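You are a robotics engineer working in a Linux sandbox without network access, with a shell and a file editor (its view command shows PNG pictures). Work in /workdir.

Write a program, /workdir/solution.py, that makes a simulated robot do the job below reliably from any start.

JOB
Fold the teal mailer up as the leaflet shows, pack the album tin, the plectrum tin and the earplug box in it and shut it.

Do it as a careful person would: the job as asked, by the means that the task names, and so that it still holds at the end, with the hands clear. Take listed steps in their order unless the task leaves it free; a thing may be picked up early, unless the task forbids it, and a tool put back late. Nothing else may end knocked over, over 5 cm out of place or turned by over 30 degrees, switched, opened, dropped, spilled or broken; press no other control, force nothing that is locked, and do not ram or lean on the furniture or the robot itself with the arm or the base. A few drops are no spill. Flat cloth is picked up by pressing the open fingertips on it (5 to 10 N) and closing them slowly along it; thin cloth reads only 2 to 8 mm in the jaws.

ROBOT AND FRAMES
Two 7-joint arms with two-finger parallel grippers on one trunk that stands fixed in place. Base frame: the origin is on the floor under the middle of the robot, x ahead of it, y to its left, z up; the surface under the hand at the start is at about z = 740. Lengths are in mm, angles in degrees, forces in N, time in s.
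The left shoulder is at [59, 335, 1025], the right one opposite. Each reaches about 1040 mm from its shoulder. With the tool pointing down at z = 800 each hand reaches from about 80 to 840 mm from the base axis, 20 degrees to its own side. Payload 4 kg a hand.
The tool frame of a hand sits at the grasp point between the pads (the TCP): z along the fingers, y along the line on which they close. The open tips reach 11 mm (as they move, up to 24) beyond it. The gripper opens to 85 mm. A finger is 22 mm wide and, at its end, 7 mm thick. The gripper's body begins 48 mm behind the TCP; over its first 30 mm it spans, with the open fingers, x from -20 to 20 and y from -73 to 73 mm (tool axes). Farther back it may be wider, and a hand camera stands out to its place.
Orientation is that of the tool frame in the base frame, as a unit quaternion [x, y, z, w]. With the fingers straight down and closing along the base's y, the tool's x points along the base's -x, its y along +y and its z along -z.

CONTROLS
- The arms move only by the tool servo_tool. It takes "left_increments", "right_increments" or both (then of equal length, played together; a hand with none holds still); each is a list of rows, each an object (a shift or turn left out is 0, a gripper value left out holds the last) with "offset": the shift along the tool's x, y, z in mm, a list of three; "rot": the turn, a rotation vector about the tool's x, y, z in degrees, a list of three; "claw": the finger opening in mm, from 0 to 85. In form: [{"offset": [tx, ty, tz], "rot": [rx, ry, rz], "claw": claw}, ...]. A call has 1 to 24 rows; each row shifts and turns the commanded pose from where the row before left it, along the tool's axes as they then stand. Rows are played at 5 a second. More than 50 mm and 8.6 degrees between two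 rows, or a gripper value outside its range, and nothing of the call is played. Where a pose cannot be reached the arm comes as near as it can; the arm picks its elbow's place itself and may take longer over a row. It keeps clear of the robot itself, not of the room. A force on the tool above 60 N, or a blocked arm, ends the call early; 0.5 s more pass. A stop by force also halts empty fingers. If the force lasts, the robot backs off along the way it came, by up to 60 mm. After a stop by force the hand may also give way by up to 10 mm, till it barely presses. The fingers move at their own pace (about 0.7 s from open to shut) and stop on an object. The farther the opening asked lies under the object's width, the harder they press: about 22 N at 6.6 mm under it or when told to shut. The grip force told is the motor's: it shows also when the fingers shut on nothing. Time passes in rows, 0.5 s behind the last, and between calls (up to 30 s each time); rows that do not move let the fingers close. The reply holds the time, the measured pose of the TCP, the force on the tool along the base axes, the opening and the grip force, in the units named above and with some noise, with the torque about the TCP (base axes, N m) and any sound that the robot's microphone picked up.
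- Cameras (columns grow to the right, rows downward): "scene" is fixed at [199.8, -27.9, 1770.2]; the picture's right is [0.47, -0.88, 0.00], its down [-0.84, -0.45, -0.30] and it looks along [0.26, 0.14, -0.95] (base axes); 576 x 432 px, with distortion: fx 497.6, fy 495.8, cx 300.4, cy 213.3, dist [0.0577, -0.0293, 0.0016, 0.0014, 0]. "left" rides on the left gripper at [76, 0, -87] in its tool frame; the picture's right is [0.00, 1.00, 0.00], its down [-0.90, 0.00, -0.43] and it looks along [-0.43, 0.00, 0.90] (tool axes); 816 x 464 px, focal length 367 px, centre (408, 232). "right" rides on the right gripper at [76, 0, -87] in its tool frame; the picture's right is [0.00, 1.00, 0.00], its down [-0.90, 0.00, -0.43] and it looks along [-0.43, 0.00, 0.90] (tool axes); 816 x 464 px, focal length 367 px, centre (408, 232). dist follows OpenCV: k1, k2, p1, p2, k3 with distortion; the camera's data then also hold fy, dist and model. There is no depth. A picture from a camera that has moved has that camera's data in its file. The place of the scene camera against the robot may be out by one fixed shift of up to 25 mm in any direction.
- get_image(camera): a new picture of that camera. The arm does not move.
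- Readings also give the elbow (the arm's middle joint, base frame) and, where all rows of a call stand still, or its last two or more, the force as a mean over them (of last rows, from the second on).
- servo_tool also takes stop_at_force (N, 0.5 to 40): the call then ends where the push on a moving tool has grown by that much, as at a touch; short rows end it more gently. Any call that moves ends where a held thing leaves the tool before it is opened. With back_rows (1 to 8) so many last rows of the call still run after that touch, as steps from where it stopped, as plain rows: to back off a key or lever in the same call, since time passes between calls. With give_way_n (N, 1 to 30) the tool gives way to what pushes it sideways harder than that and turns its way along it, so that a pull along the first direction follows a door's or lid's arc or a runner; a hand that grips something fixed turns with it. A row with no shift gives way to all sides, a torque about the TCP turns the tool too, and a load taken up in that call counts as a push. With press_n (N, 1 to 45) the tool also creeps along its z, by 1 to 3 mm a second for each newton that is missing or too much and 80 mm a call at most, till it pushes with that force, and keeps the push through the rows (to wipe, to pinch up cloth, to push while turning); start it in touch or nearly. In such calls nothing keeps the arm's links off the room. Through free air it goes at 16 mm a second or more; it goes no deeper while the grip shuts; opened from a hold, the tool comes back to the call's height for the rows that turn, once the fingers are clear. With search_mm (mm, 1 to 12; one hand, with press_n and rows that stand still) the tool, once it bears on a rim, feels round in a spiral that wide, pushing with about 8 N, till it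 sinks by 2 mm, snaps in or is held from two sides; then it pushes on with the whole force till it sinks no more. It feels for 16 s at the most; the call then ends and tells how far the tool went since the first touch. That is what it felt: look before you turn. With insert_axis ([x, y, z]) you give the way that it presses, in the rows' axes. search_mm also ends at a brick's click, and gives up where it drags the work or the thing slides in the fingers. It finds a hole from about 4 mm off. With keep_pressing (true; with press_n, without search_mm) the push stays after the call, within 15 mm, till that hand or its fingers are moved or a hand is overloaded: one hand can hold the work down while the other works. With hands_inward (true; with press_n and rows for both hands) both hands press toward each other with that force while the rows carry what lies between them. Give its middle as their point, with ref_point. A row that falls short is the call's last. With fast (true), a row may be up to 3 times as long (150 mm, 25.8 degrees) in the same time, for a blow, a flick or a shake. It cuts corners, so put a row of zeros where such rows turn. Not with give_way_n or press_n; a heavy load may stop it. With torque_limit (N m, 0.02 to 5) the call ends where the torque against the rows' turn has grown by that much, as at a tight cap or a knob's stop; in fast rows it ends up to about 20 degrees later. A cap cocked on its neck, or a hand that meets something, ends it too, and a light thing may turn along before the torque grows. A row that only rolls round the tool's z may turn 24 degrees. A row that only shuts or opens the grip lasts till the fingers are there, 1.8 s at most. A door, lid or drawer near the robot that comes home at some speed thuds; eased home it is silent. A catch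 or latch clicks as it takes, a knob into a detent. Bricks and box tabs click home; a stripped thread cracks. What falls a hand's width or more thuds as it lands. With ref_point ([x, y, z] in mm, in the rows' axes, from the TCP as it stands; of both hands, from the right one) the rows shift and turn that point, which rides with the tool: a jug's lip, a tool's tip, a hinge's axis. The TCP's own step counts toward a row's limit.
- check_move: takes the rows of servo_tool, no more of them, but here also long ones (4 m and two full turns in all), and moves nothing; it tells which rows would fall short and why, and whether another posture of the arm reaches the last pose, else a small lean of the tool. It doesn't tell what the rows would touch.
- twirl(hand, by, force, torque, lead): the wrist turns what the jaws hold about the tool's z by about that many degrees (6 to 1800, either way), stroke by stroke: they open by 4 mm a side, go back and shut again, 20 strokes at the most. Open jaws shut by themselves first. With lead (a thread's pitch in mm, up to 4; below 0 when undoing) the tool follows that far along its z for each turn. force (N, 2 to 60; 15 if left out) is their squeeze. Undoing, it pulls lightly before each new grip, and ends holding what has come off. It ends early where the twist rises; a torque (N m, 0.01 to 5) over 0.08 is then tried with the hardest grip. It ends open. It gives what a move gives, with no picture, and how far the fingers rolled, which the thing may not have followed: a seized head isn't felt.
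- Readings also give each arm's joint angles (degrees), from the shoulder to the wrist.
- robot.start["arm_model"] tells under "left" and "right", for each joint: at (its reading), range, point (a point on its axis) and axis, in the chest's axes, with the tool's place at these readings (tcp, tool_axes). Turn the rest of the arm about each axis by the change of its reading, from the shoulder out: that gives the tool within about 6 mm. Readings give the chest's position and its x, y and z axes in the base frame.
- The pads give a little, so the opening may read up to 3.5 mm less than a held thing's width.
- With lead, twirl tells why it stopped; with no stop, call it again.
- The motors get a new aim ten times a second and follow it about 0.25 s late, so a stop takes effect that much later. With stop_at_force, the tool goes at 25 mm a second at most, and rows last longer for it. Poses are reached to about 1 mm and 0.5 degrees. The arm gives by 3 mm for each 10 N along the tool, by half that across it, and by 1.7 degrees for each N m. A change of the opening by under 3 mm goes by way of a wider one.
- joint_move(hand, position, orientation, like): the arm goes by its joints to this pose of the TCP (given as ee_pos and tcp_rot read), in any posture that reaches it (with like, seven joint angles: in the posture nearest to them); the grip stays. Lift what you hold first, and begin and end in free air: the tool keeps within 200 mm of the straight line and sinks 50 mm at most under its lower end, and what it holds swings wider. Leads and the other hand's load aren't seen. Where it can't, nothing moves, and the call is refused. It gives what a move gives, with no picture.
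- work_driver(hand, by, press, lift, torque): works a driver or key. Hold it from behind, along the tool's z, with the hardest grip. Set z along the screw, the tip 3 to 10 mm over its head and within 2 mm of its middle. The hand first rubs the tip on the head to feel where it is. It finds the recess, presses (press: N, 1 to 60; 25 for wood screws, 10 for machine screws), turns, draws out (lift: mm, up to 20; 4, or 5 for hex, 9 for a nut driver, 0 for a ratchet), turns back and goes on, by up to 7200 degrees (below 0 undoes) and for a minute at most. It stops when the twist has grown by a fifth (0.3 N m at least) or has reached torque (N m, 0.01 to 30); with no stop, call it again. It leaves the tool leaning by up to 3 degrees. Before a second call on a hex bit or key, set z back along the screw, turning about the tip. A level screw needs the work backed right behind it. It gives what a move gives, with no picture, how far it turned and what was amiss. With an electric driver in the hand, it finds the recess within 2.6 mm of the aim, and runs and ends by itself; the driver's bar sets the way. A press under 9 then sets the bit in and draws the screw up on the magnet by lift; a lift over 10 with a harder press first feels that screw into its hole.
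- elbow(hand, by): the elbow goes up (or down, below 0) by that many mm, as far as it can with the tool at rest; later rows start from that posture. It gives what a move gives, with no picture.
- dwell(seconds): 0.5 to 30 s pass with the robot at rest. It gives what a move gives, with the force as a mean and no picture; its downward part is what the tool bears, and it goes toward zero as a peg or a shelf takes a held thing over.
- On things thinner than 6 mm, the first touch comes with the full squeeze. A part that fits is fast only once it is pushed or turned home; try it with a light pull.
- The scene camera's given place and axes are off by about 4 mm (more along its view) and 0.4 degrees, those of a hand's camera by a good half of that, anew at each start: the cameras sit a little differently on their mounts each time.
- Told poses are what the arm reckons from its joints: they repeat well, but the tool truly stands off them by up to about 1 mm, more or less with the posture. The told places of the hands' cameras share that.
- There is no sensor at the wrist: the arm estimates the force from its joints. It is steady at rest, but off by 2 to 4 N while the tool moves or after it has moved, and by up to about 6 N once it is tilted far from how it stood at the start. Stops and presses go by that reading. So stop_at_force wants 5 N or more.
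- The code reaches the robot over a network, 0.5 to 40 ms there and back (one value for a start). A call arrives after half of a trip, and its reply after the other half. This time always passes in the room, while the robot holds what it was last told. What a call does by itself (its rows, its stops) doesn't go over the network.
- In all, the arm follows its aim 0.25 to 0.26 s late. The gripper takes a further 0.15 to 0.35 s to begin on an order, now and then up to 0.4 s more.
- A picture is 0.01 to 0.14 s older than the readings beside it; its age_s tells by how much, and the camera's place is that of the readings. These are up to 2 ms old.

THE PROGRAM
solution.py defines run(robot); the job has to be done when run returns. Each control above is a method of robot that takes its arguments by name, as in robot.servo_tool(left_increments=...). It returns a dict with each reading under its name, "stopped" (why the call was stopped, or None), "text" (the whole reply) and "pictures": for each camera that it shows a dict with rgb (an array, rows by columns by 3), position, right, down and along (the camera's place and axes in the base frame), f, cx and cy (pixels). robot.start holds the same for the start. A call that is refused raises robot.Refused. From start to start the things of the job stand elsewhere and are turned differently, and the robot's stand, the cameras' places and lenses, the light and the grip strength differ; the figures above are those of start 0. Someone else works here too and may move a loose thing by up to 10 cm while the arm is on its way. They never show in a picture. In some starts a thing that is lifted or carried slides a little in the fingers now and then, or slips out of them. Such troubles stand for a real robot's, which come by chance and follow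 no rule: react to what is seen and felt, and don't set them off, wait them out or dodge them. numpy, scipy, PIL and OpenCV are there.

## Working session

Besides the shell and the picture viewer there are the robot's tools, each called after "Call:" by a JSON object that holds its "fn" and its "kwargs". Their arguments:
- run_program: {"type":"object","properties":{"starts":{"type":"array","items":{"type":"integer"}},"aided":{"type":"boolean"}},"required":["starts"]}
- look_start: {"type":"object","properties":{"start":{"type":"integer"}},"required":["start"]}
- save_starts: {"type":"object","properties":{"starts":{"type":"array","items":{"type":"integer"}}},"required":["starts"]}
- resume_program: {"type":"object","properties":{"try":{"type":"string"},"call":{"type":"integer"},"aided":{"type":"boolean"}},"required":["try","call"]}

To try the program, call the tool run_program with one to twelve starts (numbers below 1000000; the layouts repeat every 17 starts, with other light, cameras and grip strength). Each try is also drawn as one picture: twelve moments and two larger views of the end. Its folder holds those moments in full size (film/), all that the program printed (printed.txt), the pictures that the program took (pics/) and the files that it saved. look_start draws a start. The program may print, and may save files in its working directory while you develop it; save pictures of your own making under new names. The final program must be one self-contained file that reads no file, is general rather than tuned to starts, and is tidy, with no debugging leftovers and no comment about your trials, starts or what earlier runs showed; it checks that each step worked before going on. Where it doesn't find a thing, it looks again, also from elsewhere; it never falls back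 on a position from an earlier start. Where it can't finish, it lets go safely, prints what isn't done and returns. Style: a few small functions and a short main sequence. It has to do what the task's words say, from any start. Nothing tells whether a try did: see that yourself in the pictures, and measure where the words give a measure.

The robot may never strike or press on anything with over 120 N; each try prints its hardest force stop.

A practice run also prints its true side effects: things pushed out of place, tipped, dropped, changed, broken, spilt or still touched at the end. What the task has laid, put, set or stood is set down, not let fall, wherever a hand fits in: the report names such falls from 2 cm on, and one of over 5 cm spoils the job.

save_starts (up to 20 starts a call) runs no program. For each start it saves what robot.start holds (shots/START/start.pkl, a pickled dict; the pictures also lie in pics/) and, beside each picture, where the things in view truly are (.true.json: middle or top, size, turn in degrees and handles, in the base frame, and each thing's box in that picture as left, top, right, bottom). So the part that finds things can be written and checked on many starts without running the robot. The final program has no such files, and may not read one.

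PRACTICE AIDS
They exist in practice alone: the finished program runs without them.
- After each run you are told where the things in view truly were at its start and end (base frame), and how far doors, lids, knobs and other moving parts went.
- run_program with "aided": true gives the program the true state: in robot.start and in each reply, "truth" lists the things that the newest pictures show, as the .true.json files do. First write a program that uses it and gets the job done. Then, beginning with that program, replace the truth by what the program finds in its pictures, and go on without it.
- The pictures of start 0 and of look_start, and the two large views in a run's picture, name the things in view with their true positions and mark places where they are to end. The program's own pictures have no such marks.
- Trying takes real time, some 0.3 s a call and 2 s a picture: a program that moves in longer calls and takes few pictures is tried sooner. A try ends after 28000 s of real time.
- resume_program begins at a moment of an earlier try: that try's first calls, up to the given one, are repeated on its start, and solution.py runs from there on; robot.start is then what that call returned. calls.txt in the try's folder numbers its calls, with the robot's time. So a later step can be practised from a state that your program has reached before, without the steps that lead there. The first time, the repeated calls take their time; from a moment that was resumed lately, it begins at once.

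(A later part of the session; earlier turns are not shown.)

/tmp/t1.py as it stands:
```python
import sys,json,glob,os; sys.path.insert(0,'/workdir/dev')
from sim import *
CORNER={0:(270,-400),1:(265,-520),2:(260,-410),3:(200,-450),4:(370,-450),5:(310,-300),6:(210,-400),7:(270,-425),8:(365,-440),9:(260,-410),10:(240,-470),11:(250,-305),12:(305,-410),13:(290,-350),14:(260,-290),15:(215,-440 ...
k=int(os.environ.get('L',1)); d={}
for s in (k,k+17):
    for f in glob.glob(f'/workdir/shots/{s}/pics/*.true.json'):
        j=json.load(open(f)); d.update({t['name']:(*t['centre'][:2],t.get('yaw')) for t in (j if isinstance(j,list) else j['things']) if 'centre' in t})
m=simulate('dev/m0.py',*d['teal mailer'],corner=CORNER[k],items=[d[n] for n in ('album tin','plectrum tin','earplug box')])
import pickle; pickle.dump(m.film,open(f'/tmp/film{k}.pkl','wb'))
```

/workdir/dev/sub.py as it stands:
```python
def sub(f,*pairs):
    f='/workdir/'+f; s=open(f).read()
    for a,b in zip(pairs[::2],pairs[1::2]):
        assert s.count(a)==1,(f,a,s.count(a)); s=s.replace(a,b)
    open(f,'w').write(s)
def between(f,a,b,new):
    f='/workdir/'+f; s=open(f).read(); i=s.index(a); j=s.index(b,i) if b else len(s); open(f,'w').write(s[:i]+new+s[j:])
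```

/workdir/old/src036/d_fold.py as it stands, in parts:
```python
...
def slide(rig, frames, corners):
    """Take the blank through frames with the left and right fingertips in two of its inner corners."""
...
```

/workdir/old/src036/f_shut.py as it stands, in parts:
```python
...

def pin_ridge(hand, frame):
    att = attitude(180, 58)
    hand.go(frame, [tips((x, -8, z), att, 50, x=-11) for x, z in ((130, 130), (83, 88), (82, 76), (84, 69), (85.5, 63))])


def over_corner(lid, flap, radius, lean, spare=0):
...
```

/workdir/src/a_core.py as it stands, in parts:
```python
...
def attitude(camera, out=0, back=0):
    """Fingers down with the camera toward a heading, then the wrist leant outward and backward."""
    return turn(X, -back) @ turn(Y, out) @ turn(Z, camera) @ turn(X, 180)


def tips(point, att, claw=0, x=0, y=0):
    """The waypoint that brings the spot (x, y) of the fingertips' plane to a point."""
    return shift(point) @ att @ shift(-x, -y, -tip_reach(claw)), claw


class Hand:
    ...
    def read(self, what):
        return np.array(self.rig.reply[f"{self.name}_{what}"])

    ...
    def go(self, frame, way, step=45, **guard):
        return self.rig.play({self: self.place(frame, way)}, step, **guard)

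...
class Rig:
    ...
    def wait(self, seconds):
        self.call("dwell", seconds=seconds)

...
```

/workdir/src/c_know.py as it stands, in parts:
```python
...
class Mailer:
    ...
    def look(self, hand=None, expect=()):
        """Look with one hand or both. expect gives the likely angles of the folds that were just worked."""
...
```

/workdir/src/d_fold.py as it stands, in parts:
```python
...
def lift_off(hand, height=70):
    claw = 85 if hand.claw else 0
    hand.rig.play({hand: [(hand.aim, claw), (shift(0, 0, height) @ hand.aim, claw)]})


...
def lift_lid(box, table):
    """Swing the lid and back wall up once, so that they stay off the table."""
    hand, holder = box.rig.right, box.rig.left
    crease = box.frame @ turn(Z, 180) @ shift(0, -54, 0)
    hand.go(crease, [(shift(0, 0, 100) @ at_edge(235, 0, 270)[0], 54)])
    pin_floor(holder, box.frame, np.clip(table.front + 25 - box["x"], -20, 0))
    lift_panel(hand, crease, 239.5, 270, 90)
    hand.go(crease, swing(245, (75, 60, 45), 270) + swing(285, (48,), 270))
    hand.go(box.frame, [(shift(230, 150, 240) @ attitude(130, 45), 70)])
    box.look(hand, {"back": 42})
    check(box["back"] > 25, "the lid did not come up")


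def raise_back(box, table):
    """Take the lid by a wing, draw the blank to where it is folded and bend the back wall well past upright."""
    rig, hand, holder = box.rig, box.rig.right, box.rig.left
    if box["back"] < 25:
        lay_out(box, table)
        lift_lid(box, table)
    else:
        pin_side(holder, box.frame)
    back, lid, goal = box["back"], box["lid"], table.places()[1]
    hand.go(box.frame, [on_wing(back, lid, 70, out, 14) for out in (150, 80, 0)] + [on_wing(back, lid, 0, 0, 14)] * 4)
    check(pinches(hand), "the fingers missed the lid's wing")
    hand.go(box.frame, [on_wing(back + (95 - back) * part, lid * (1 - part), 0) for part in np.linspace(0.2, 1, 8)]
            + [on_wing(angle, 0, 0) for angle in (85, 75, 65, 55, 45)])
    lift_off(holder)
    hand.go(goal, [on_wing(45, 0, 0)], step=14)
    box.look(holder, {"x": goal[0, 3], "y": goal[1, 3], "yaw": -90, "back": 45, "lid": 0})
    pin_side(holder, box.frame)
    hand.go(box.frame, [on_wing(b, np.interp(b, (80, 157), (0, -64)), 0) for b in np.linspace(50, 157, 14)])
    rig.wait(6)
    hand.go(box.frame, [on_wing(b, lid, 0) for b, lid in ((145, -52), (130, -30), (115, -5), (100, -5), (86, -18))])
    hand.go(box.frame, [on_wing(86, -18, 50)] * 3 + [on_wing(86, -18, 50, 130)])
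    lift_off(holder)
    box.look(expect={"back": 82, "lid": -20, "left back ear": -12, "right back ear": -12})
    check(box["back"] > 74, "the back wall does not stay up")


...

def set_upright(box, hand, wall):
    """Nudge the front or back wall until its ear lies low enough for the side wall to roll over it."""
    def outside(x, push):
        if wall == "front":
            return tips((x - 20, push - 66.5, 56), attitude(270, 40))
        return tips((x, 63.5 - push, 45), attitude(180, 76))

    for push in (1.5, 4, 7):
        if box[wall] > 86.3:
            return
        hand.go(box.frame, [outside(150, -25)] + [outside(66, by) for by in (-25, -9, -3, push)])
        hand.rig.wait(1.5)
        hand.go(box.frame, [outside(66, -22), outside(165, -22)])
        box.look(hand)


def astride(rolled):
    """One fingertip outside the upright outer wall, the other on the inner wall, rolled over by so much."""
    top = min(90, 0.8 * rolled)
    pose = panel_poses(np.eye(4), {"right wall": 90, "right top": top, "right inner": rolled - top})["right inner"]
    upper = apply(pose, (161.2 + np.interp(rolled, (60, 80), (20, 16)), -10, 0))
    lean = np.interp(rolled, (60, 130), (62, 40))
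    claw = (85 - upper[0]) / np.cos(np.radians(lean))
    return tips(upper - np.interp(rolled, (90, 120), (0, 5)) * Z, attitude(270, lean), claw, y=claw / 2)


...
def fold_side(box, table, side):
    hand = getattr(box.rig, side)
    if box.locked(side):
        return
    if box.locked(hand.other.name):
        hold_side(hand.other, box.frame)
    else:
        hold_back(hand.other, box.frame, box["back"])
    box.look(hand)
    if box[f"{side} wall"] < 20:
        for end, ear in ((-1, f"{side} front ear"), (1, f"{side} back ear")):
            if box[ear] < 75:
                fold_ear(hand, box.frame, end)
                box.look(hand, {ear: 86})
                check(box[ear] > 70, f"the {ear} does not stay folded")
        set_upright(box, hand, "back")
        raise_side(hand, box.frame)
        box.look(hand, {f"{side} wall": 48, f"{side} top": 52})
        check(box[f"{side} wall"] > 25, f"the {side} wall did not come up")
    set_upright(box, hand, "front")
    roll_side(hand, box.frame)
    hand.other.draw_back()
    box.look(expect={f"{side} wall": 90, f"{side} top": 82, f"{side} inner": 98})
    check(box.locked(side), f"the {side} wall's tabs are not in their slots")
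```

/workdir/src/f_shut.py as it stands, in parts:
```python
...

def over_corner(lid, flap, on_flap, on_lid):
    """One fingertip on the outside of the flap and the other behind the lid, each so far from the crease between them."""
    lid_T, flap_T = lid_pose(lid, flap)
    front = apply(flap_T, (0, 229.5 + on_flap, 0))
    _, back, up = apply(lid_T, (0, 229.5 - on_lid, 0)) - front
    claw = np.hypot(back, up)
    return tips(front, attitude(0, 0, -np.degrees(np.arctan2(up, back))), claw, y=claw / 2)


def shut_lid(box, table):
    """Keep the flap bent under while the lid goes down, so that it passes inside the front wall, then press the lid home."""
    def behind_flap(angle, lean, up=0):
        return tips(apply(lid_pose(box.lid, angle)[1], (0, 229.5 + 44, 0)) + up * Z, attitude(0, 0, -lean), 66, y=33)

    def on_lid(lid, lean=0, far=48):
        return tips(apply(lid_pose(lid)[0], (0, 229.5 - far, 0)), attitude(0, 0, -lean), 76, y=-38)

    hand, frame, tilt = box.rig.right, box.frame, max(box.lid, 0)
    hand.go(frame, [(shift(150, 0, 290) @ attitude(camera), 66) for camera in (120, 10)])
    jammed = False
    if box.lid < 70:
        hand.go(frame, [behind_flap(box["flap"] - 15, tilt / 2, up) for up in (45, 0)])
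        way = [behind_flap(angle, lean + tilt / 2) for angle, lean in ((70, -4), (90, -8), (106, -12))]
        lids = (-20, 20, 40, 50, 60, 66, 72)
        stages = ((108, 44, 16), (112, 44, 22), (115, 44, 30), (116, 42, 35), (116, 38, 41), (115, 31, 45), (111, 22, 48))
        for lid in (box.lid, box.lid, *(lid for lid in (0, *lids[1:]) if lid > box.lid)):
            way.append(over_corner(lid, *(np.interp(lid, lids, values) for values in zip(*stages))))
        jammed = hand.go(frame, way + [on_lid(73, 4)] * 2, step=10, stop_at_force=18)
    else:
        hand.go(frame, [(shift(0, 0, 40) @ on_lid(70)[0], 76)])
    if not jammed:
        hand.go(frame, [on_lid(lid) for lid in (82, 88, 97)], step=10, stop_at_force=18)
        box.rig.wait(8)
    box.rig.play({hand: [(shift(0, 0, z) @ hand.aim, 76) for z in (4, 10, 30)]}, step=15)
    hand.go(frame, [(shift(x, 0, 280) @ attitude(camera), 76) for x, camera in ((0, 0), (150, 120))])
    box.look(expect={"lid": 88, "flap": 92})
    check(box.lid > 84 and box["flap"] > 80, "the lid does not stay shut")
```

```bash
cd /workdir && python3 - <<'E'
exec(open('dev/sub.py').read())
between('src/d_fold.py','def set_upright(','def astride(','''def set_upright(box, hand, wall, end):
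    """Nudge the front or back wall until its ear lies low enough for the side wall to roll over it."""
    def outside(x, y):
        return tips((x, end * y, 45), attitude(180, 76))

    for stop in (60, 57):
        if box[wall] > 86.3:
            return
        hand.go(box.frame, [outside(150, 88)] + [outside(66, y) for y in (88, 72, 64, stop)])
        hand.rig.wait(1.5)
        hand.go(box.frame, [outside(66, 85), outside(165, 85)])
        box.look(hand)


''')
sub('src/d_fold.py','''        set_upright(box, hand, "back")
''','''        set_upright(box, hand, "back", 1)
        set_upright(box, hand, "front", -1)
''','''    set_upright(box, hand, "front")
''','')
sub('src/f_shut.py','''def over_corner(''','''def pin_ridge(hand, frame):
    hand.go(frame, [tips((x, -8, z), attitude(180, 58), 50, x=-11) for x, z in ((130, 130), (81, 88), (81, 76), (81.5, 67))])


def over_corner(''','''    hand, frame, tilt = box.rig.right, box.frame, max(box.lid, 0)
''','''    hand, holder = box.rig.right, box.rig.left
    pin_ridge(holder, box.frame)
    box.look(hand)
    frame, tilt = box.frame, max(box.lid, 0)
''','''    box.look(expect={"lid": 88''','''    lift_off(holder)
    box.look(expect={"lid": 88''')
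E
grep -E "\{|Could|table|BOX.*slide|slide.*BOX" /tmp/l5.txt | grep -v "linka>front\|set_upright" | head -20 | cut -c1-200
cat > dev/ml.sh <<'E'
#!/bin/bash
# ml.sh layouts... : mock runs, two at a time, only warnings
cd /workdir; echo $@ | tr ' ' '\n' | xargs -P2 -I{} sh -c 'L={} python3 /tmp/t1.py > /tmp/l{}.txt 2>&1'
for k in $@; do echo "== $k"; sed -E 's/ e \[[^]]*\] w [-0-9.]+//g; s/\{[lr].link[ab]>(front|right wall|left wall|right wing) [0-9]+\}//g' /tmp/l$k.txt | grep -E "\{|Could|table|done|mailer is|Error|File|slide.*(BOX|alb|ple|ear)" | cut -c1-200; done
E
chmod +x dev/ml.sh; dev/ml.sh 9 14
```

```text
  # table 310.0 -300.0 [[392.0, -40.0], [480.0, 100.0]] mounts [0.0 0.0 0.0 0.0 0.0 0.0 0.0 0.0 0.0 0.0 0.0 0.0] []
47 109s raise_back R [83.1 158.5 66.6] Rwing=14 {r.linka>right wing 0}
74 185s fold_ear R [55.0 -25.6 15.9] BOX [470.5 102.0 -92.9 0.0] front=82 Rfe=143 {!lim right j4 137}
103 259s roll_side R [68.3 -9.4 13.2] Rwall=90 Rtop=105 Rinner=52 {r.linkb>right wall 3}
104 262s roll_side R [80.2 -9.2 14.6] Rtop=90 Rinner=91 !click  {r.linkb>right wall 3}
117 299s fold_ear BOX [475.0 100.8 -92.7 0.0] back=77 {l.folla>left front ear 1} {l.knucklea>left front ear 1}
118 301s fold_ear L [-161.8 15.5 45.5] BOX [472.9 101.7 -92.0 0.0] back=80 Lbe=79 {l.folla>left front ear 3} {l.knucklea>left front ear 0}
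196 472s crease_flap L [-37.6 34.5 172.6] back=78 lid=11 flap=96 {!lim left j7 171}
214 528s shut_lid R [0.0 86.2 215.7] flap=53 {!lim right j4 10}
215 533s shut_lid R [0.2 -52.5 91.6] BOX [516.4 100.2 -92.2 0.0] back=91 lid=72 alb [504.7 100.3 10.6] ple [494.2 102.0 26.6] ear [495.9 101.1 42.6] {!lim right j6 112}
Could not shut the lid: the lid does not stay shut.
Could not shut the lid: the lid does not stay shut.
Could not shut the lid: the lid does not stay shut.
Could not shut the lid: the lid does not stay shut.
== 9
  # table 260.0 -410.0 [[375.0, -10.0], [480.0, 0.0]] mounts [0.0 0.0 0.0 0.0 0.0 0.0 0.0 0.0 0.0 0.0 0.0 0.0] []
35 65s slide L [-136.2 89.9 -0.0] R [140.5 -71.7 -0.0] BOX [365.7 -8.8 -85.2 0.0]
39 78s slide L [-140.3 84.1 -0.0] R [140.3 -70.4 -0.0] BOX [367.9 -10.5 -86.7 0.0]
43 89s pin_floor L [-31.5 -19.9 6.3] {!lim left j4 140}
52 110s lift_off L [-29.3 -17.2 63.0] BOX [364.7 -10.1 -87.9 1.1] back=39 lid=5 {!lim left j4 139}
54 116s _look L [-261.7 -124.7 282.2] {!lim left j4 137}
64 144s pry R [-1.5 -138.7 0.6] {!near l.camera r.knucklea 0}
77 180s fold_ear R [55.0 -25.5 15.9] BOX [470.4 2.2 -93.0 0.0] front=82 Rfe=143 {!lim right j4 142}
116 280s fold_ear BOX [474.9 1.3 -92.9 0.0] back=77 {l.folla>left front ear 1} {l.knucklea>left front ear 0}
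117 281s fold_ear L [-161.8 15.4 45.5] BOX [472.8 2.2 -92.3 0.0] back=80 Lbe=79 {l.folla>left front ear 1}
138 325s raise_side L [-37.1 -1.4 67.3] Lfe=89 Lbe=89 Lwall=89 Ltop=74 Linner=33  {!near l.camera r.backbox 7}
139 327s raise_side  {!near l.camera r.backbox 7}
140 329s raise_side L [-233.5 -1.0 173.5] back=80 Lfe=81 Lbe=79 Lwall=47 Ltop=38 Linner=13  {!near l.camera r.backbox 7}
144 339s roll_side L [-68.4 -12.4 13.0] BOX [480.3 1.9 -92.2 0.6] Lfe=90 Lbe=90 Lwall=90 Ltop=99 Linner=59  {!near l.knuckleb r.knucklea 29} 
153 359s pick L [-318.1 -132.7 32.1] {!lim left j4 140}
154 359s pick L [-318.1 -132.4 8.2] {!lim left j4 141}
155 361s pick L [-318.1 -131.7 3.5] {!lim left j4 141}
156 362s pick L [-318.1 -131.8 73.4] alb [360.0 325.0 77.8] {!lim left j4 138}
175 400s pick R [351.8 -116.2 30.9] {!lim right j4 142}
176 400s pick R [351.8 -116.0 7.3] {!lim right j4 142}
177 402s pick R [351.8 -115.5 3.5] {!lim right j4 142}
178 403s pick R [351.8 -115.5 73.4] ear [350.0 -345.0 77.8] {!lim right j4 138}
187 428s crease_flap L [-37.7 34.6 172.6] back=78 lid=10 flap=96 {!lim left j7 167}
207 491s shut_lid R [5.9 19.6 128.4] BOX [451.4 6.2 -104.6 0.0] back=79 lid=17 flap=94 Lwall=89 alb [439.9 8.5 10.5] ple [430.9 12.6 26.5] ear [431.7 11.6 42.5] {r.palm>flap 3}
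208 493s shut_lid R [6.8 -8.0 105.1] BOX [453.8 7.3 -106.7 0.1] back=83 lid=41 flap=73 {r.palm>flap 26} {r.linkb>flap 53} {r.linka>flap 35}
209 494s shut_lid R [7.2 -14.4 97.3] back=77 lid=63 flap=47 {r.palm>flap 9} {r.linka>flap 30}
210 502s shut_lid {r.linka>flap 43} {r.palm>flap 5}
211 503s shut_lid R [7.5 -9.1 111.2] back=91 lid=25 flap=80 {r.palm>flap 14} {r.linka>flap 49}
212 507s shut_lid R [138.0 77.0 265.9] BOX [446.9 7.4 -109.0 0.0] back=83 lid=31 flap=60 alb [435.7 10.1 10.6] ple [427.0 14.7 26.6] ear [428.2 13.7 42.6] {r.palm>flap 9} {r.linka>flap 30}
Could not shut the lid: the lid does not stay shut.
The mailer is folded, packed and shut.
== 14
  # table 260.0 -290.0 [[375.0, -5.0], [480.0, 100.0]] mounts [0.0 0.0 0.0 0.0 0.0 0.0 0.0 0.0 0.0 0.0 0.0 0.0] []
17 34s slide L [-140.3 62.1 -0.0] R [140.3 -93.2 -0.0] BOX [390.8 -3.7 -86.7 0.0]
Could not fold the back wall up: the blank does not follow the fingers.
Could not fold the back wall up: the blank does not follow the fingers.
Could not fold the back wall up: the blank does not follow the fingers.
Could not fold the back wall up: the blank does not follow the fingers.
Not done: fold the back wall up, fold the front wall up, fold the right side, fold the left side, pack the album tin, pack the plectrum tin, pack the earplug box, fold the tuck flap and the wings, shu
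```

```bash
cd /workdir && ls && wc -l src/* && cat src/a_core.py src/b_see.py
```

```text
dev
old
pics
runs
shots
solution.py
src
start0
  253 src/a_core.py
  205 src/b_see.py
  185 src/c_know.py
  228 src/d_fold.py
  102 src/e_pack.py
   97 src/f_shut.py
   39 src/g_main.py
 1109 total
"""Fold the teal mailer, pack the three things in it and shut it.

Most poses are given in the mailer's frame: the origin lies on the table under the middle of its
floor, X runs to the right side wall, Y to the back wall and lid, Z up. Moves are written for the
right hand and mirrored for the left one. Lengths are in mm, angles in degrees.
"""
import contextlib
import itertools
import re

import cv2
import numpy as np
from scipy.spatial import ConvexHull
from scipy.spatial.distance import cdist
from scipy.spatial.transform import Rotation

X, Y, Z = np.eye(3)
TABLE = 740.0
CARD = 2.6


class Failed(Exception):
    """A step did not work."""


def check(good, trouble):
    if not good:
        raise Failed(trouble)


# ---------------------------------------------------------------- geometry

def shift(*v):
    T = np.eye(4)
    T[:3, 3] = np.hstack(v)
    return T


def turn(axis, deg, about=(0, 0, 0)):
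    T = np.eye(4)
    T[:3, :3] = cv2.Rodrigues(np.radians(deg) * np.asarray(axis, float))[0]
    T[:3, 3] = about - T[:3, :3] @ about
    return T


def apply(T, points):
    return np.asarray(points, float) @ T[:3, :3].T + T[:3, 3]


def heading(T):
    return np.degrees(np.arctan2(T[1, 0], T[0, 0]))


def wrap(deg, period=360):
    return (deg + period / 2) % period - period / 2


def unit(vectors):
    return vectors / (np.linalg.norm(vectors, axis=-1, keepdims=True) + 1e-9)


def distance(A, B):
    return np.linalg.norm(A[:3, 3] - B[:3, 3])


def on_table(x, y, yaw, height=0):
    return shift(x, y, TABLE + height) @ turn(Z, yaw)


# ---------------------------------------------------------------- the blank

def make_panels():
    """name: (parent, point on the crease, crease axis, outline), all as the blank lies flat."""
    def whole(half):
        return half + [(-x, y) for x, y in half[::-1]]

    ear = [(80, 57), (124, 57), (129, 62), (129, 106.5), (104.5, 120), (80, 122)]
    panels = {
        "floor": (None, (0, 0), X, whole([(83.3, -54), (83.3, 54)])),
        "front": ("floor", (0, -54), -X, whole([(80, -124), (80, -54)])),
        "back": ("floor", (0, 54), X, whole([(80, 54), (80, 125)])),
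        "lid": ("back", (0, 125), X, whole([(72.1, 125), (72.1, 229.5)])),
        "flap": ("lid", (0, 229.5), X, whole([(67, 229.5), (67, 274), (64.5, 284), (57.5, 291), (48, 293.5)])),
    }
    sides = {
        "front ear": ("front", 80, [(x, -y) for x, y in ear[::-1]]),
        "back ear": ("back", 80, ear),
        "wing": ("lid", 72.1, [(72.1, 127.3), (84, 129.5), (100, 138), (117, 152), (133, 171), (133, 200.5), (72.1, 222)]),
        "wall": ("floor", 83.3, [(83.3, -54.5), (154.3, -54.5), (154.3, 54.5), (83.3, 54.5)]),
        "top": ("wall", 154.3, [(154.3, -51), (161.2, -51), (161.2, 51), (154.3, 51)]),
        "inner": ("top", 161.2, [(161.2, -51), (229, -47.7), (229, 47.7), (161.2, 51)]),
    }
    for side, sign in (("right", 1), ("left", -1)):
        for name, (parent, crease, outline) in sides.items():
            parent = f"{side} {parent}" if parent in sides else parent
            outline = [(sign * x, y) for x, y in outline[::sign]]
            panels[f"{side} {name}"] = (parent, (sign * crease, 0), -sign * Y, outline)
    return panels


PANELS = make_panels()


def panel_poses(frame, folds):
    poses = {None: frame}
    for name, (parent, point, axis, _) in PANELS.items():
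        poses[name] = poses[parent] @ turn(axis, folds.get(name, 0), (*point, CARD / 2))
    return poses


# ---------------------------------------------------------------- hands

def tip_reach(claw):
    """How far the fingertips stand beyond the TCP at this opening."""
    return np.sqrt(57.5 ** 2 - (claw / 2 - 5.5) ** 2) - 33.3


def attitude(camera, out=0, back=0):
    """Fingers down with the camera toward a heading, then the wrist leant outward and backward."""
    return turn(X, -back) @ turn(Y, out) @ turn(Z, camera) @ turn(X, 180)


def tips(point, att, claw=0, x=0, y=0):
    """The waypoint that brings the spot (x, y) of the fingertips' plane to a point."""
    return shift(point) @ att @ shift(-x, -y, -tip_reach(claw)), claw


class Hand:
    """One arm, with the pose that it was last told."""

    def __init__(self, rig, name):
        self.rig, self.name = rig, name
        self.sign = 1 if name == "right" else -1
        self.shoulder = np.array([59, -335 * self.sign])
        self.aim, self.claw = self.pose(), 85

    def read(self, what):
        return np.array(self.rig.reply[f"{self.name}_{what}"])

    def pose(self):
        T = shift(self.read("ee_pos"))
        T[:3, :3] = Rotation.from_quat(self.read("tcp_rot")).as_matrix()
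        return T

    def mirrored(self, T):
        return np.diag([self.sign, 1, 1, 1]) @ T @ np.diag([1, self.sign, 1, 1])

    def place(self, frame, way):
        """Right-hand waypoints in a frame, as this hand's waypoints in the base frame."""
        return [(frame @ self.mirrored(T), claw) for T, claw in way]

    def steps(self, way, step):
        """Waypoints cut into steps that fit one row each."""
        poses, (start, opening) = [], (self.aim, self.claw)
        for goal, claw in way:
            travel = goal[:3, 3] - start[:3, 3]
            swing = Rotation.from_matrix(start[:3, :3].T @ goal[:3, :3]).as_rotvec(degrees=True)
            count = int(max(np.linalg.norm(travel) / step, np.linalg.norm(swing) / 8.5)) + 1
            for part in np.arange(1, count + 1) / count:
                poses.append((shift(travel * part) @ start @ turn(swing, part), opening + (claw - opening) * part))
            start, opening = goal, claw
        return poses

    def row(self, goal, claw):
        change = np.linalg.inv(self.aim) @ goal
        self.aim = goal
        if abs(claw - self.claw) > 3:  # the gripper makes a smaller change by way of a wider opening
            self.claw = claw if claw > 3 else 0
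        swing = Rotation.from_matrix(change[:3, :3]).as_rotvec(degrees=True)
        return {"offset": change[:3, 3].tolist(), "rot": swing.tolist(), "claw": float(np.clip(claw, 0, 85))}

    def go(self, frame, way, step=45, **guard):
        return self.rig.play({self: self.place(frame, way)}, step, **guard)

    def draw_back(self, claw=50, far=130):
        """Stop pressing, open and come away along the fingers."""
        rest = self.pose()
        self.rig.play({self: [(rest, self.claw)] + [(rest, claw)] * 4 + [(rest @ shift(0, 0, -far), claw)]})


class Rig:
    """The robot and its latest readings."""

    def __init__(self, robot):
        self.robot, self.reply, self.clicks = robot, robot.start, 0
        self.left, self.right = self.hands = Hand(self, "left"), Hand(self, "right")
        self.left.other, self.right.other = self.right, self.left

    def call(self, control, **arguments):
        try:
            self.reply = {**self.reply, **getattr(self.robot, control)(**arguments)}
        except self.robot.Refused as refusal:
            self.resync()
            raise Failed(str(refusal)) from refusal
        self.clicks += self.reply["text"].count("click")
        return self.reply

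    def wait(self, seconds):
        self.call("dwell", seconds=seconds)

    def resync(self):
        for hand in self.hands:
            hand.aim = hand.pose()

    def play(self, ways, step=45, **guard):
        """Move one hand or both through waypoints in the base frame. With stop_at_force, tell whether they touched."""
        steps = {hand: hand.steps(way, step) for hand, way in ways.items()}
        count = max(map(len, steps.values()))
        for first in range(0, count, 24):
            rows = {f"{hand.name}_increments": [hand.row(*poses[min(i, len(poses) - 1)])
                                                for i in range(first, min(first + 24, count))]
                    for hand, poses in steps.items()}
            reply = self.call("servo_tool", **rows, **guard)
            if "left the tool" in (reply["stopped"] or ""):  # also told where the fingers only let go of card
                done = first + int(re.search(r"\d+|$", reply["stopped"])[0] or 1) - 1
                rest = {hand: steps.get(hand, [])[done:] or [(hand.aim, hand.claw)] for hand in self.hands}
                self.resync()
                return self.play(rest, step, **guard)
            if reply["stopped"] or "out of reach" in reply["text"]:
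                self.resync()
                if guard and reply["stopped"]:
                    return True
                raise Failed(reply["stopped"] or "a pose was out of reach")
        return False

    def view(self, hand):
        return View(hand.name, self.call("get_image", camera=hand.name)["pictures"][hand.name])

    def views(self, poses):
        """Take the open hands up and over to these poses, and a picture with each."""
        def way(hand, goal):
            return [(shift(0, 0, max(0, TABLE + 130 - hand.aim[2, 3])) @ hand.aim, hand.claw), (goal, 85), (goal, 85)]

        ways = {hand: way(hand, goal) for hand, goal in poses.items()
                if hand.claw < 80 or abs((hand.aim - goal) * (200, 200, 200, 1)).max() > 20}
        if ways:
            self.play(ways)
        return [self.view(hand) for hand in poses]

    def get_ready(self):
        """Bring both arms into the posture that all moves begin from."""
        for hand in self.hands:
            goal = shift(460, -260 * hand.sign, 1050) @ attitude(180)
            self.call("joint_move", hand=hand.name, position=goal[:3, 3].tolist(), like=[-10, 25, -38, 82, 15, 78, 150],
                      orientation=Rotation.from_matrix(goal[:3, :3]).as_quat().tolist())
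            hand.aim = goal

    def let_go(self):
        for hand in self.hands:
            if hand.pose()[2, 3] < TABLE + 260:
                with contextlib.suppress(Failed):
                    hand.draw_back(min(85, hand.read("gripper_width") + 30), 90)
                    self.play({hand: [(shift(0, -60 * hand.sign, TABLE + 300 - hand.aim[2, 3]) @ hand.aim, hand.claw)]})


# ---------------------------------------------------------------- seeing the mailer

# A state is a dict of the mailer's place, the angle of each fold and the error of each camera's mount.
PLACE = ("x", "y", "yaw")
FOLDS = tuple(PANELS)[1:]
MOUNTS = {(hand, i): slack for hand in ("left", "right") for i, slack in enumerate((2, 2, 2, 0.25, 0.25, 0.25))}


def frame_of(state):
    return on_table(*(state[key] for key in PLACE))


def place_of(frame):
    return dict(zip(PLACE, (*frame[:2, 3], heading(frame))))


class View:
    """A picture from a hand's camera."""

    def __init__(self, name, picture):
        self.name, self.told = name, shift(picture["position"])
        self.told[:3, :3] = np.transpose([picture[axis] for axis in ("right", "down", "along")])
        self.focal, self.centre = picture["f"], (picture["cx"] - 0.5, picture["cy"] - 0.5)
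        rgb = cv2.GaussianBlur(np.asarray(picture["rgb"], np.float32), (0, 0), 0.6)
        rows, columns = np.indices(rgb.shape[:2])
        aside = abs(columns - picture["cx"])
        self.clear = np.float32((aside < 108) | (rows < 272 + 0.55 * np.maximum(aside - 175, 0)))  # of the open fingers
        self.green = rgb[..., 1] - rgb[..., 0]
        self.teal = self.green / (rgb[..., 1] + rgb[..., 0] + 12)
        self.tone = np.log((rgb + 15) / (np.median(rgb[self.clear > 0], axis=0) + 15))
        self.gain = (np.where(self.teal > 0.18, 1, -1.0 * (rgb[..., 1] > 45)) * self.clear)[1::3, 1::3]

    def from_base(self, state):
        error = [state[self.name, i] for i in range(6)]
        return np.linalg.inv(self.told @ shift(error[:3]) @ turn(error[3:], 1))

    def panels(self, state):
        return panel_poses(self.from_base(state) @ frame_of(state), state)

    def pixels(self, points):
        return np.float32(points[..., :2] / np.maximum(points[..., 2:], 20) * self.focal + self.centre)

    def sample(self, layer, points):
        return cv2.remap(layer, self.pixels(points), None, cv2.INTER_LINEAR)


def make_slab(name):
    """A panel's bounding planes, which of them are teal (the cut edges are not) and short strokes along its edges."""
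    corners = np.array([(x, y, 0) for x, y in PANELS[name][3]])
    planes, teal, strokes = [(0, 0, 1, -CARD), (0, 0, -1, 0)], [True, True], []
    for start, end in zip(corners, np.roll(corners, -1, axis=0)):
        along, count = unit(end - start), int(np.linalg.norm(end - start) / 5)
        out = np.cross(along, Z)
        beyond = ((start + end) / 2 + out / 2)[:2]
        planes.append((*out, -out @ start))
        teal.append(any(cv2.pointPolygonTest(np.float32(panel[3]), beyond, False) > 0 for panel in PANELS.values()))
        strokes += [(p + z * Z, p + z * Z + along) for p in np.linspace(start, end, count + 2)[1:-1] for z in (0, CARD)]
    return corners + CARD / 2 * Z, np.array(planes), np.array(teal), np.array(strokes)


CORNERS, PLANES, PRINTED, STROKES = (dict(zip(PANELS, part)) for part in zip(*map(make_slab, PANELS)))
OWNER = np.repeat(np.arange(len(PANELS)), [len(STROKES[name]) for name in PANELS])


def strokes_at(poses):
    return np.concatenate([apply(poses[name], STROKES[name]) for name in PANELS]).swapaxes(0, 1)


def cast(poses, rays):
    """The panel that each ray from the camera meets first, and whether it is teal there."""
    depth, panel, teal = np.full(len(rays), np.inf), np.full(len(rays), -1), np.zeros(len(rays), bool)
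    for index, name in enumerate(PANELS):
        planes = PLANES[name] @ np.linalg.inv(poses[name])
        speed = rays @ planes[:, :3].T + 1e-9
        reach = -planes[:, 3] / speed
        enter, leave = np.where(speed < 0, reach, -np.inf), np.where(speed > 0, reach, np.inf)
        hit = enter.max(1) < np.minimum(leave.min(1), depth)
        depth[hit], panel[hit], teal[hit] = enter[hit].max(1), index, PRINTED[name][enter[hit].argmax(1)]
    return panel, teal


def match_edges(view, state, span):
    """Which strokes should show as a border of the teal, the way across each, and how far off the border is seen."""
    poses = view.panels(state)
    points, ends = strokes_at(poses)
    across = unit(np.cross(ends, points))
    (panel_a, teal_a), (panel_b, teal_b) = cast(poses, points - across), cast(poses, points + across)
    across *= np.where(teal_a, 1, -1)[:, None]
    offsets = np.arange(-span - 2, span + 2.1, 0.5)
    lines = points[:, None] + offsets[:, None] * across[:, None]
    green, teal, clear = (view.sample(layer, lines) for layer in (view.green, view.teal, view.clear))
    shown = (teal_a != teal_b) & ((panel_a == OWNER) | (panel_b == OWNER)) & (clear.min(1) > 0.9)
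    drop = green[:, 1:-5] - green[:, 5:-1]
    border = (drop[:, 1:-1] >= np.maximum(drop[:, :-2], drop[:, 2:]).clip(4)) & (teal[:, 1:-7] - teal[:, 7:-1] > 0.08)
    misses = np.where(border, offsets[4:-4], 1e3)
    return shown, across[shown], np.take_along_axis(misses, abs(misses).argmin(1)[:, None], 1)[shown, 0]


def fit_edges(views, state, slack):
    """The state that best lays the blank's edges on the pictures, and the share of them that is then met."""
    def leverage(view, shown, across):
        now, *nudged = (strokes_at(view.panels(s))[0, shown] for s in (state, *({**state, k: state[k] + 0.01} for k in slack)))
        return np.einsum("kni,ni->nk", nudged - now, across) / 0.01

    stiffness, moved = np.diag(4 / np.array(list(slack.values())) ** 2), np.zeros(len(slack))
    for span in (14, 11, 8, 6, 4, 3):
        matches = [match_edges(view, state, span) for view in views]
        levers = np.vstack([leverage(view, *match[:2]) for view, match in zip(views, matches)])
        misses, step = np.concatenate([match[2] for match in matches]), np.zeros(len(slack))
        for _ in range(8):
            weighted = levers.T / (1 + ((misses - levers @ step) / (span / 2.5)) ** 2) ** 2
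            step = np.linalg.solve(weighted @ levers + stiffness, weighted @ misses - stiffness @ moved)
        state, moved = {**state, **{key: state[key] + by for key, by in zip(slack, step)}}, moved + step
    return state, np.sum(abs(misses) < 2) / (len(misses) + 20)


def overlap(views, state):
    """How well the blank's outline covers what is teal in the pictures."""
    total = 0
    for view in views:
        poses, covered = view.panels(state), np.zeros(view.gain.shape, np.uint8)
        for name in PANELS:
            cv2.fillConvexPoly(covered, np.int32((view.pixels(apply(poses[name], CORNERS[name])) - 1) * 16 / 3), 1, shift=4)
        total += view.gain[covered > 0].sum()
    return total


def fit_outline(views, state, keys):
    """A rough fit that gets over large errors in some of the state's values."""
    best = overlap(views, state)
    for step in (80, 40, 40, 20, 20, 20, 10, 10, 10, 5, 5):
        for key, way in itertools.product(keys, (step, -step)):
            trial = {**state, key: state[key] + way}
            if (key in PLACE or -45 < trial[key] < 125) and (score := overlap(views, trial)) > best + 12:
                best, state = score, trial
    return state


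# ---------------------------------------------------------------- seeing the table

def top_view(views, state, frame, half, step):
    """The colours, against the table's own, in a frame's XY plane: columns run along X, rows along Y."""
    ticks = np.arange(-half, half + step / 2, step)
    grid = np.dstack([*np.meshgrid(ticks, ticks), np.zeros((len(ticks),) * 2)])
    tone, weight = 0, 1e-3
    for view in views:
        points = apply(view.from_base(state) @ frame, grid)
        share = cv2.blur(cv2.erode(view.sample(view.clear, points), np.ones((7, 7))), (5, 5))[..., None]
        tone, weight = tone + view.sample(view.tone, points) * share, weight + share
    return tone / weight


def paint(shapes, half_size, step):
    """A pattern of coloured polygons, laid out like a top view."""
    size = 2 * np.int32(np.divide(half_size, step)) + 1
    canvas = np.zeros((*size[::-1] * 8, 3), np.float32)
    for outline, tone in shapes:
        cv2.fillPoly(canvas, [np.int32((np.divide(outline, step) + size / 2) * 8)], tuple(map(float, tone)))
    return cv2.GaussianBlur(cv2.resize(canvas, size, interpolation=cv2.INTER_AREA), (0, 0), 0.7)


def best_match(plan, pattern, step, yaws):
    """How well a pattern fits a top view at best, and its pose in that view's frame."""
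    found, middle = [], (len(plan) - 1) / 2
    for yaw in yaws:
        turned = cv2.warpAffine(plan, cv2.getRotationMatrix2D((middle, middle), float(yaw), 1), plan.shape[:2])
        size = pattern.shape[1::-1]
        likeness = cv2.matchTemplate(turned, pattern, cv2.TM_CCOEFF_NORMED)
        contrast = cv2.matchTemplate(turned, pattern, cv2.TM_CCOEFF) / (pattern.var(axis=(0, 1)).sum() * np.prod(size))
        _, score, _, corner = cv2.minMaxLoc(likeness * np.clip(contrast / 0.4, 0, 1))
        found.append((score, turn(Z, yaw) @ shift((np.add(corner, np.subtract(size, 1) / 2) - middle) * step, 0)))
    return max(found, key=lambda match: match[0])


# name: length, width, colour of the top and of its print
ITEMS = {"album tin": (82, 50, (0, -0.85, -0.95), (0.25, 0.05, 0.0)),
         "plectrum tin": (60, 36, (0.2, 0, -0.9), (-0.35, -0.45, -0.9)),
         "earplug box": (66, 42, (0.2, 0.2, 0.17), (-0.4, -0.4, -0.42))}
ITEM_HEIGHT = 16


def item_pattern(name, step, margin):
    def oblong(x, y, middle=0):
        return np.array([(x, y), (-x, y), (-x, -y), (x, -y)]) + (0, middle)

    length, width, ground, ink = ITEMS[name]
    shadow = [(oblong(length / 2 + spread, width / 2 + spread), [tone] * 3) for spread, tone in ((7, -0.15), (4, -0.3))]
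    logo = np.array([(-0.48, 0.165), (0, 0.35), (0.48, 0.165), (0, -0.02)])
    label = [(logo * width, ink), (oblong(0.59, 0.06, -0.155) * width, ink), (oblong(0.37, 0.02, -0.33) * width, ink)]
    return paint([*shadow, (oblong(length / 2, width / 2), ground), *label], (length / 2 + margin, width / 2 + margin), step)


def match_item(views, state, name, near, half, step, yaws, margin=10):
    """How well a thing's top is seen in a frame's plane, and its pose."""
    score, pose = best_match(top_view(views, state, near, half, step), item_pattern(name, step, margin), step, yaws)
    return score, near @ pose


def spot_item(views, state, name, near, half):
    """Where a thing's top is, within so much of a pose, or None."""
    _, rough = match_item(views, state, name, near, half, 2.5, range(0, 360, 12))
    score, pose = max((match_item([view], state, name, rough, 70, 1, range(-12, 13, 2)) for view in views), key=lambda m: m[0])
    return pose if score > 0.62 else None
```

```bash
cd /workdir && cat src/c_know.py
```

```text
# ---------------------------------------------------------------- what is where

class Mailer:
    """The mailer as it was last seen."""

    def __init__(self, rig):
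        self.rig, self.state = rig, dict.fromkeys([*PLACE, *FOLDS, *MOUNTS], 0.0)

    def __getitem__(self, key):
        return self.state[key]

    @property
    def frame(self):
        return frame_of(self.state)

    @property
    def lid(self):
        """How far the lid leans forward from upright."""
        return self["back"] + self["lid"] - 90

    def locked(self, side):
        return self[f"{side} wall"] > 80 and self[f"{side} top"] + self[f"{side} inner"] > 160

    def views(self, hands, state):
        station = on_table(max(state["x"] - 125, 340), state["y"], -90)
        return self.rig.views({hand: station @ hand.mirrored(shift(272, 0, 288) @ attitude(180, 57)) for hand in hands})

    def find(self, views):
        """Find the flat blank, and by it the errors of the cameras' mounts."""
        around = on_table(500, 0, 0, CARD)
        pattern = paint([(np.subtract(panel[3], (0, 85)), (-0.9, -0.2, -0.2)) for panel in PANELS.values()], (240, 220), 8)
        _, pose = best_match(top_view(views, self.state, around, 680, 8), pattern, 8, range(0, 360, 4))
        pose = around @ pose @ shift(0, -85, 0)
        state, met = fit_edges(views, {**self.state, **place_of(pose)}, dict.fromkeys(PLACE, 30))
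        if met > 0.2:
            self.state, met = fit_edges(views + self.views(self.rig.hands, state), state, {**dict.fromkeys(PLACE, 30), **MOUNTS})
        return met > 0.5

    def look(self, hand=None, expect=()):
        """Look with one hand or both. expect gives the likely angles of the folds that were just worked."""
        expect = dict(expect)
        likely, fits = {**self.state, **expect}, []
        views = self.views([hand] if hand else self.rig.hands, likely)
        slack = {**dict.fromkeys(PLACE, 20), **dict.fromkeys(FOLDS, 4), **dict.fromkeys(expect, 10)}
        for guess, loose in ((likely, [*expect]), (likely, PLACE), (self.state, PLACE), (self.state, FOLDS + PLACE)):
            fits.append(fit_edges(views, fit_outline(views, guess, loose), slack))
            if fits[-1][1] > 0.68:
                break
        state, met = max(fits, key=lambda fit: fit[1])
        check(met > 0.4, "the mailer cannot be made out")
        self.state = state


def search(rig):
    """More and more pictures of the table, taken from one place after another."""
    views = []
    for x, y, lean in ((430, 240, 20), (560, 240, -8), (520, 460, 8), (420, 160, 0)):
        lookout = shift(y, 0, 330) @ attitude(270, 0, lean)
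        views += rig.views({hand: on_table(x, 0, -90) @ hand.mirrored(lookout) for hand in rig.hands})
        if len(views) > 2:
            yield views


def last_border(strip, places):
    """The last of the places, one for each row of a strip of a top view, at which the colour changes all across."""
    change = np.linalg.norm(np.median(strip[4:] - strip[:-4], axis=1), axis=1)
    borders = places[2:-2][change > max(0.2, 0.4 * change.max())]
    return borders[-1] - 6 if len(borders) else places[0]


class Table:
    """The table's front and right edges, the things still to pack, and what else stands on it."""

    def __init__(self, box):
        self.box, self.items, self.packed = box, {}, []
        self.front = self.right = self.clutter = None

    def survey(self):
        for views in search(self.box.rig):
            if self.front is None and self.box.find(views):
                self.measure(views)
            if self.front is not None and self.find_items(views):
                return
        raise Failed("not everything was found on the table")

    def measure(self, views):
        plan = top_view(views, self.box.state, on_table(500, 0, 0), 800, 4)
        ys = np.arange(-800, 801, 4)
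        xs = ys + 500
        near, aside = (xs > 175) & (xs < 460), (ys > -640) & (ys < -160)
        self.front = last_border(plan[(ys > -280) & (ys < 600)][:, near].swapaxes(0, 1), xs[near])
        self.right = last_border(plan[aside][:, (xs > self.front + 20) & (xs < self.front + 440)], ys[aside])
        rows, columns = np.nonzero(cv2.erode(np.uint8(np.ptp(plan, axis=2) > 0.55), np.ones((3, 3)))[::3, ::3])
        coloured = np.column_stack([xs[::3][columns], ys[::3][rows]])
        self.clutter = coloured[(off_blank(coloured, self.box.frame) > 15) & (coloured > (self.front + 20, self.right + 20)).all(1)]

    def find_items(self, views):
        for name in (name for name in ITEMS if name not in self.packed):
            pose = spot_item(views, self.box.state, name, on_table(540, 50, 0, ITEM_HEIGHT), 700)
            if pose is None:
                return False
            self.items[name] = pose
            self.clutter = self.clutter[np.linalg.norm(self.clutter - pose[:2, 3], axis=1) > 75]
        return True

    def places(self):
        """Where the blank is to lie so that the far end of its lid is in reach, and where it is then folded."""
        y = self.right + 400
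        far = self.clutter[abs(self.clutter[:, 1] - y) < 160, 0].min(initial=1000)
        x = max(min(self.front + 125, 392, far - 385), self.front + 35, 315)
        y = max(min(y, np.sqrt(max(712 ** 2 - (x + 256) ** 2, 0)) - 335), self.right + 245, -120)
        return on_table(x, y, -90), on_table(max(480, self.front + 165), np.clip(self.right + 400, 0, 100), -90)


# ---------------------------------------------------------------- making room

HULL = ConvexHull(np.vstack([panel[3] for panel in PANELS.values()]))
NOOKS = np.array([(144, 69.5, 0), (144, -69.5, 0), (-144, -69.5, 0), (-144, 69.5, 0)])  # between ears and side walls


def off_blank(points, frame):
    """About how far points of the table lie outside the flat blank."""
    return ((points - frame[:2, 3]) @ frame[:2, :2] @ HULL.equations[:, :2].T + HULL.equations[:, 2]).max(-1)


def route(start, goal, table):
    """Frames that take the flat blank from start to goal, with the fingertips on the table and in reach."""
    frames, sweep = [start], wrap(heading(goal) - heading(start))
    for part in np.linspace(0, 1, 25)[1:-1]:
        x, y = start[:2, 3] + part * (goal[:2, 3] - start[:2, 3])
        spin = turn(Z, heading(start) + part * sweep)
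        nook, low = apply(spin, NOOKS)[:, 0].max(), (HULL.points @ spin[:2, :2].T).min(0)
        best = max(table.front + 14 + nook, 180 - low[0], goal[0, 3]), max(y, table.right + 10 - low[1])
        ease = min(1, abs(sweep) * min(part, 1 - part) / 25)
        frames.append(on_table(x + ease * (best[0] - x), y + ease * (best[1] - y), heading(spin)))
    return frames + [goal]


def make_room(table, frames):
    """Move aside the things that lie on the blank's way, near the places of work or almost out of reach."""
    def room(points, hand):
        zones = [(frame, 62) for frame in frames] + [(frame, 85) for frame in table.places()]
        reach = np.linalg.norm(points - hand.shoulder, axis=-1)
        return np.min([off_blank(points, frame) - margin for frame, margin in zones] + [660 - reach], axis=0)

    spots, moved = np.mgrid[max(table.front + 60, 310):720:10, table.right + 45:700:10].reshape(2, -1).T, False
    for name, pose in list(table.items.items()):
        hand = hand_for(table.box.rig, pose)
        if room(pose[:2, 3], hand) < 0:
            others = np.vstack([table.clutter, *(T[:2, 3] for other, T in table.items.items() if other != name), (0, 0)])
            lack = np.maximum(18 - room(spots, hand), 0) + np.maximum(120 - cdist(spots, others).min(1), 0)
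            spot = spots[np.argmin(40 * lack + np.linalg.norm(spots - pose[:2, 3], axis=1))]
            move_item(table, name, on_table(*spot, 180, ITEM_HEIGHT))
            moved = True
    if moved:
        table.box.look()


def slide(rig, frames):
    """Take the flat blank through frames with a hand's fingertips in each of two opposite nooks."""
    middle = frames[len(frames) // 2]
    nook = NOOKS[apply(middle, NOOKS)[:, 1].argmin()]

    def way(hand, frame, z):
        camera = 90 * round(wrap(hand.sign * 120 - heading(middle)) / 90)
        return frame @ tips(hand.sign * nook + z * Z, attitude(camera))[0], 0

    rig.play({hand: [way(hand, frames[0], z) for z in (100, 14, 3, -0.5)] for hand in rig.hands})
    rig.play({hand: [way(hand, frame, -0.5) for frame in frames[1:]] for hand in rig.hands}, step=14)
    rig.play({hand: [way(hand, frames[-1], z) for z in (8, 100)] for hand in rig.hands})


def lay_out(box, table):
    goal, _ = table.places()
    for _ in range(5):
        make_room(table, route(box.frame, goal, table))
        sweep = abs(wrap(box["yaw"] + 90))
        if sweep < 4 and distance(box.frame, goal) < 9:
            return
        frames = route(box.frame, goal, table)[:13 if sweep > 95 else None]
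        slide(box.rig, frames)
        box.look(expect=place_of(frames[-1]))
    raise Failed("the blank does not follow the fingers")
```

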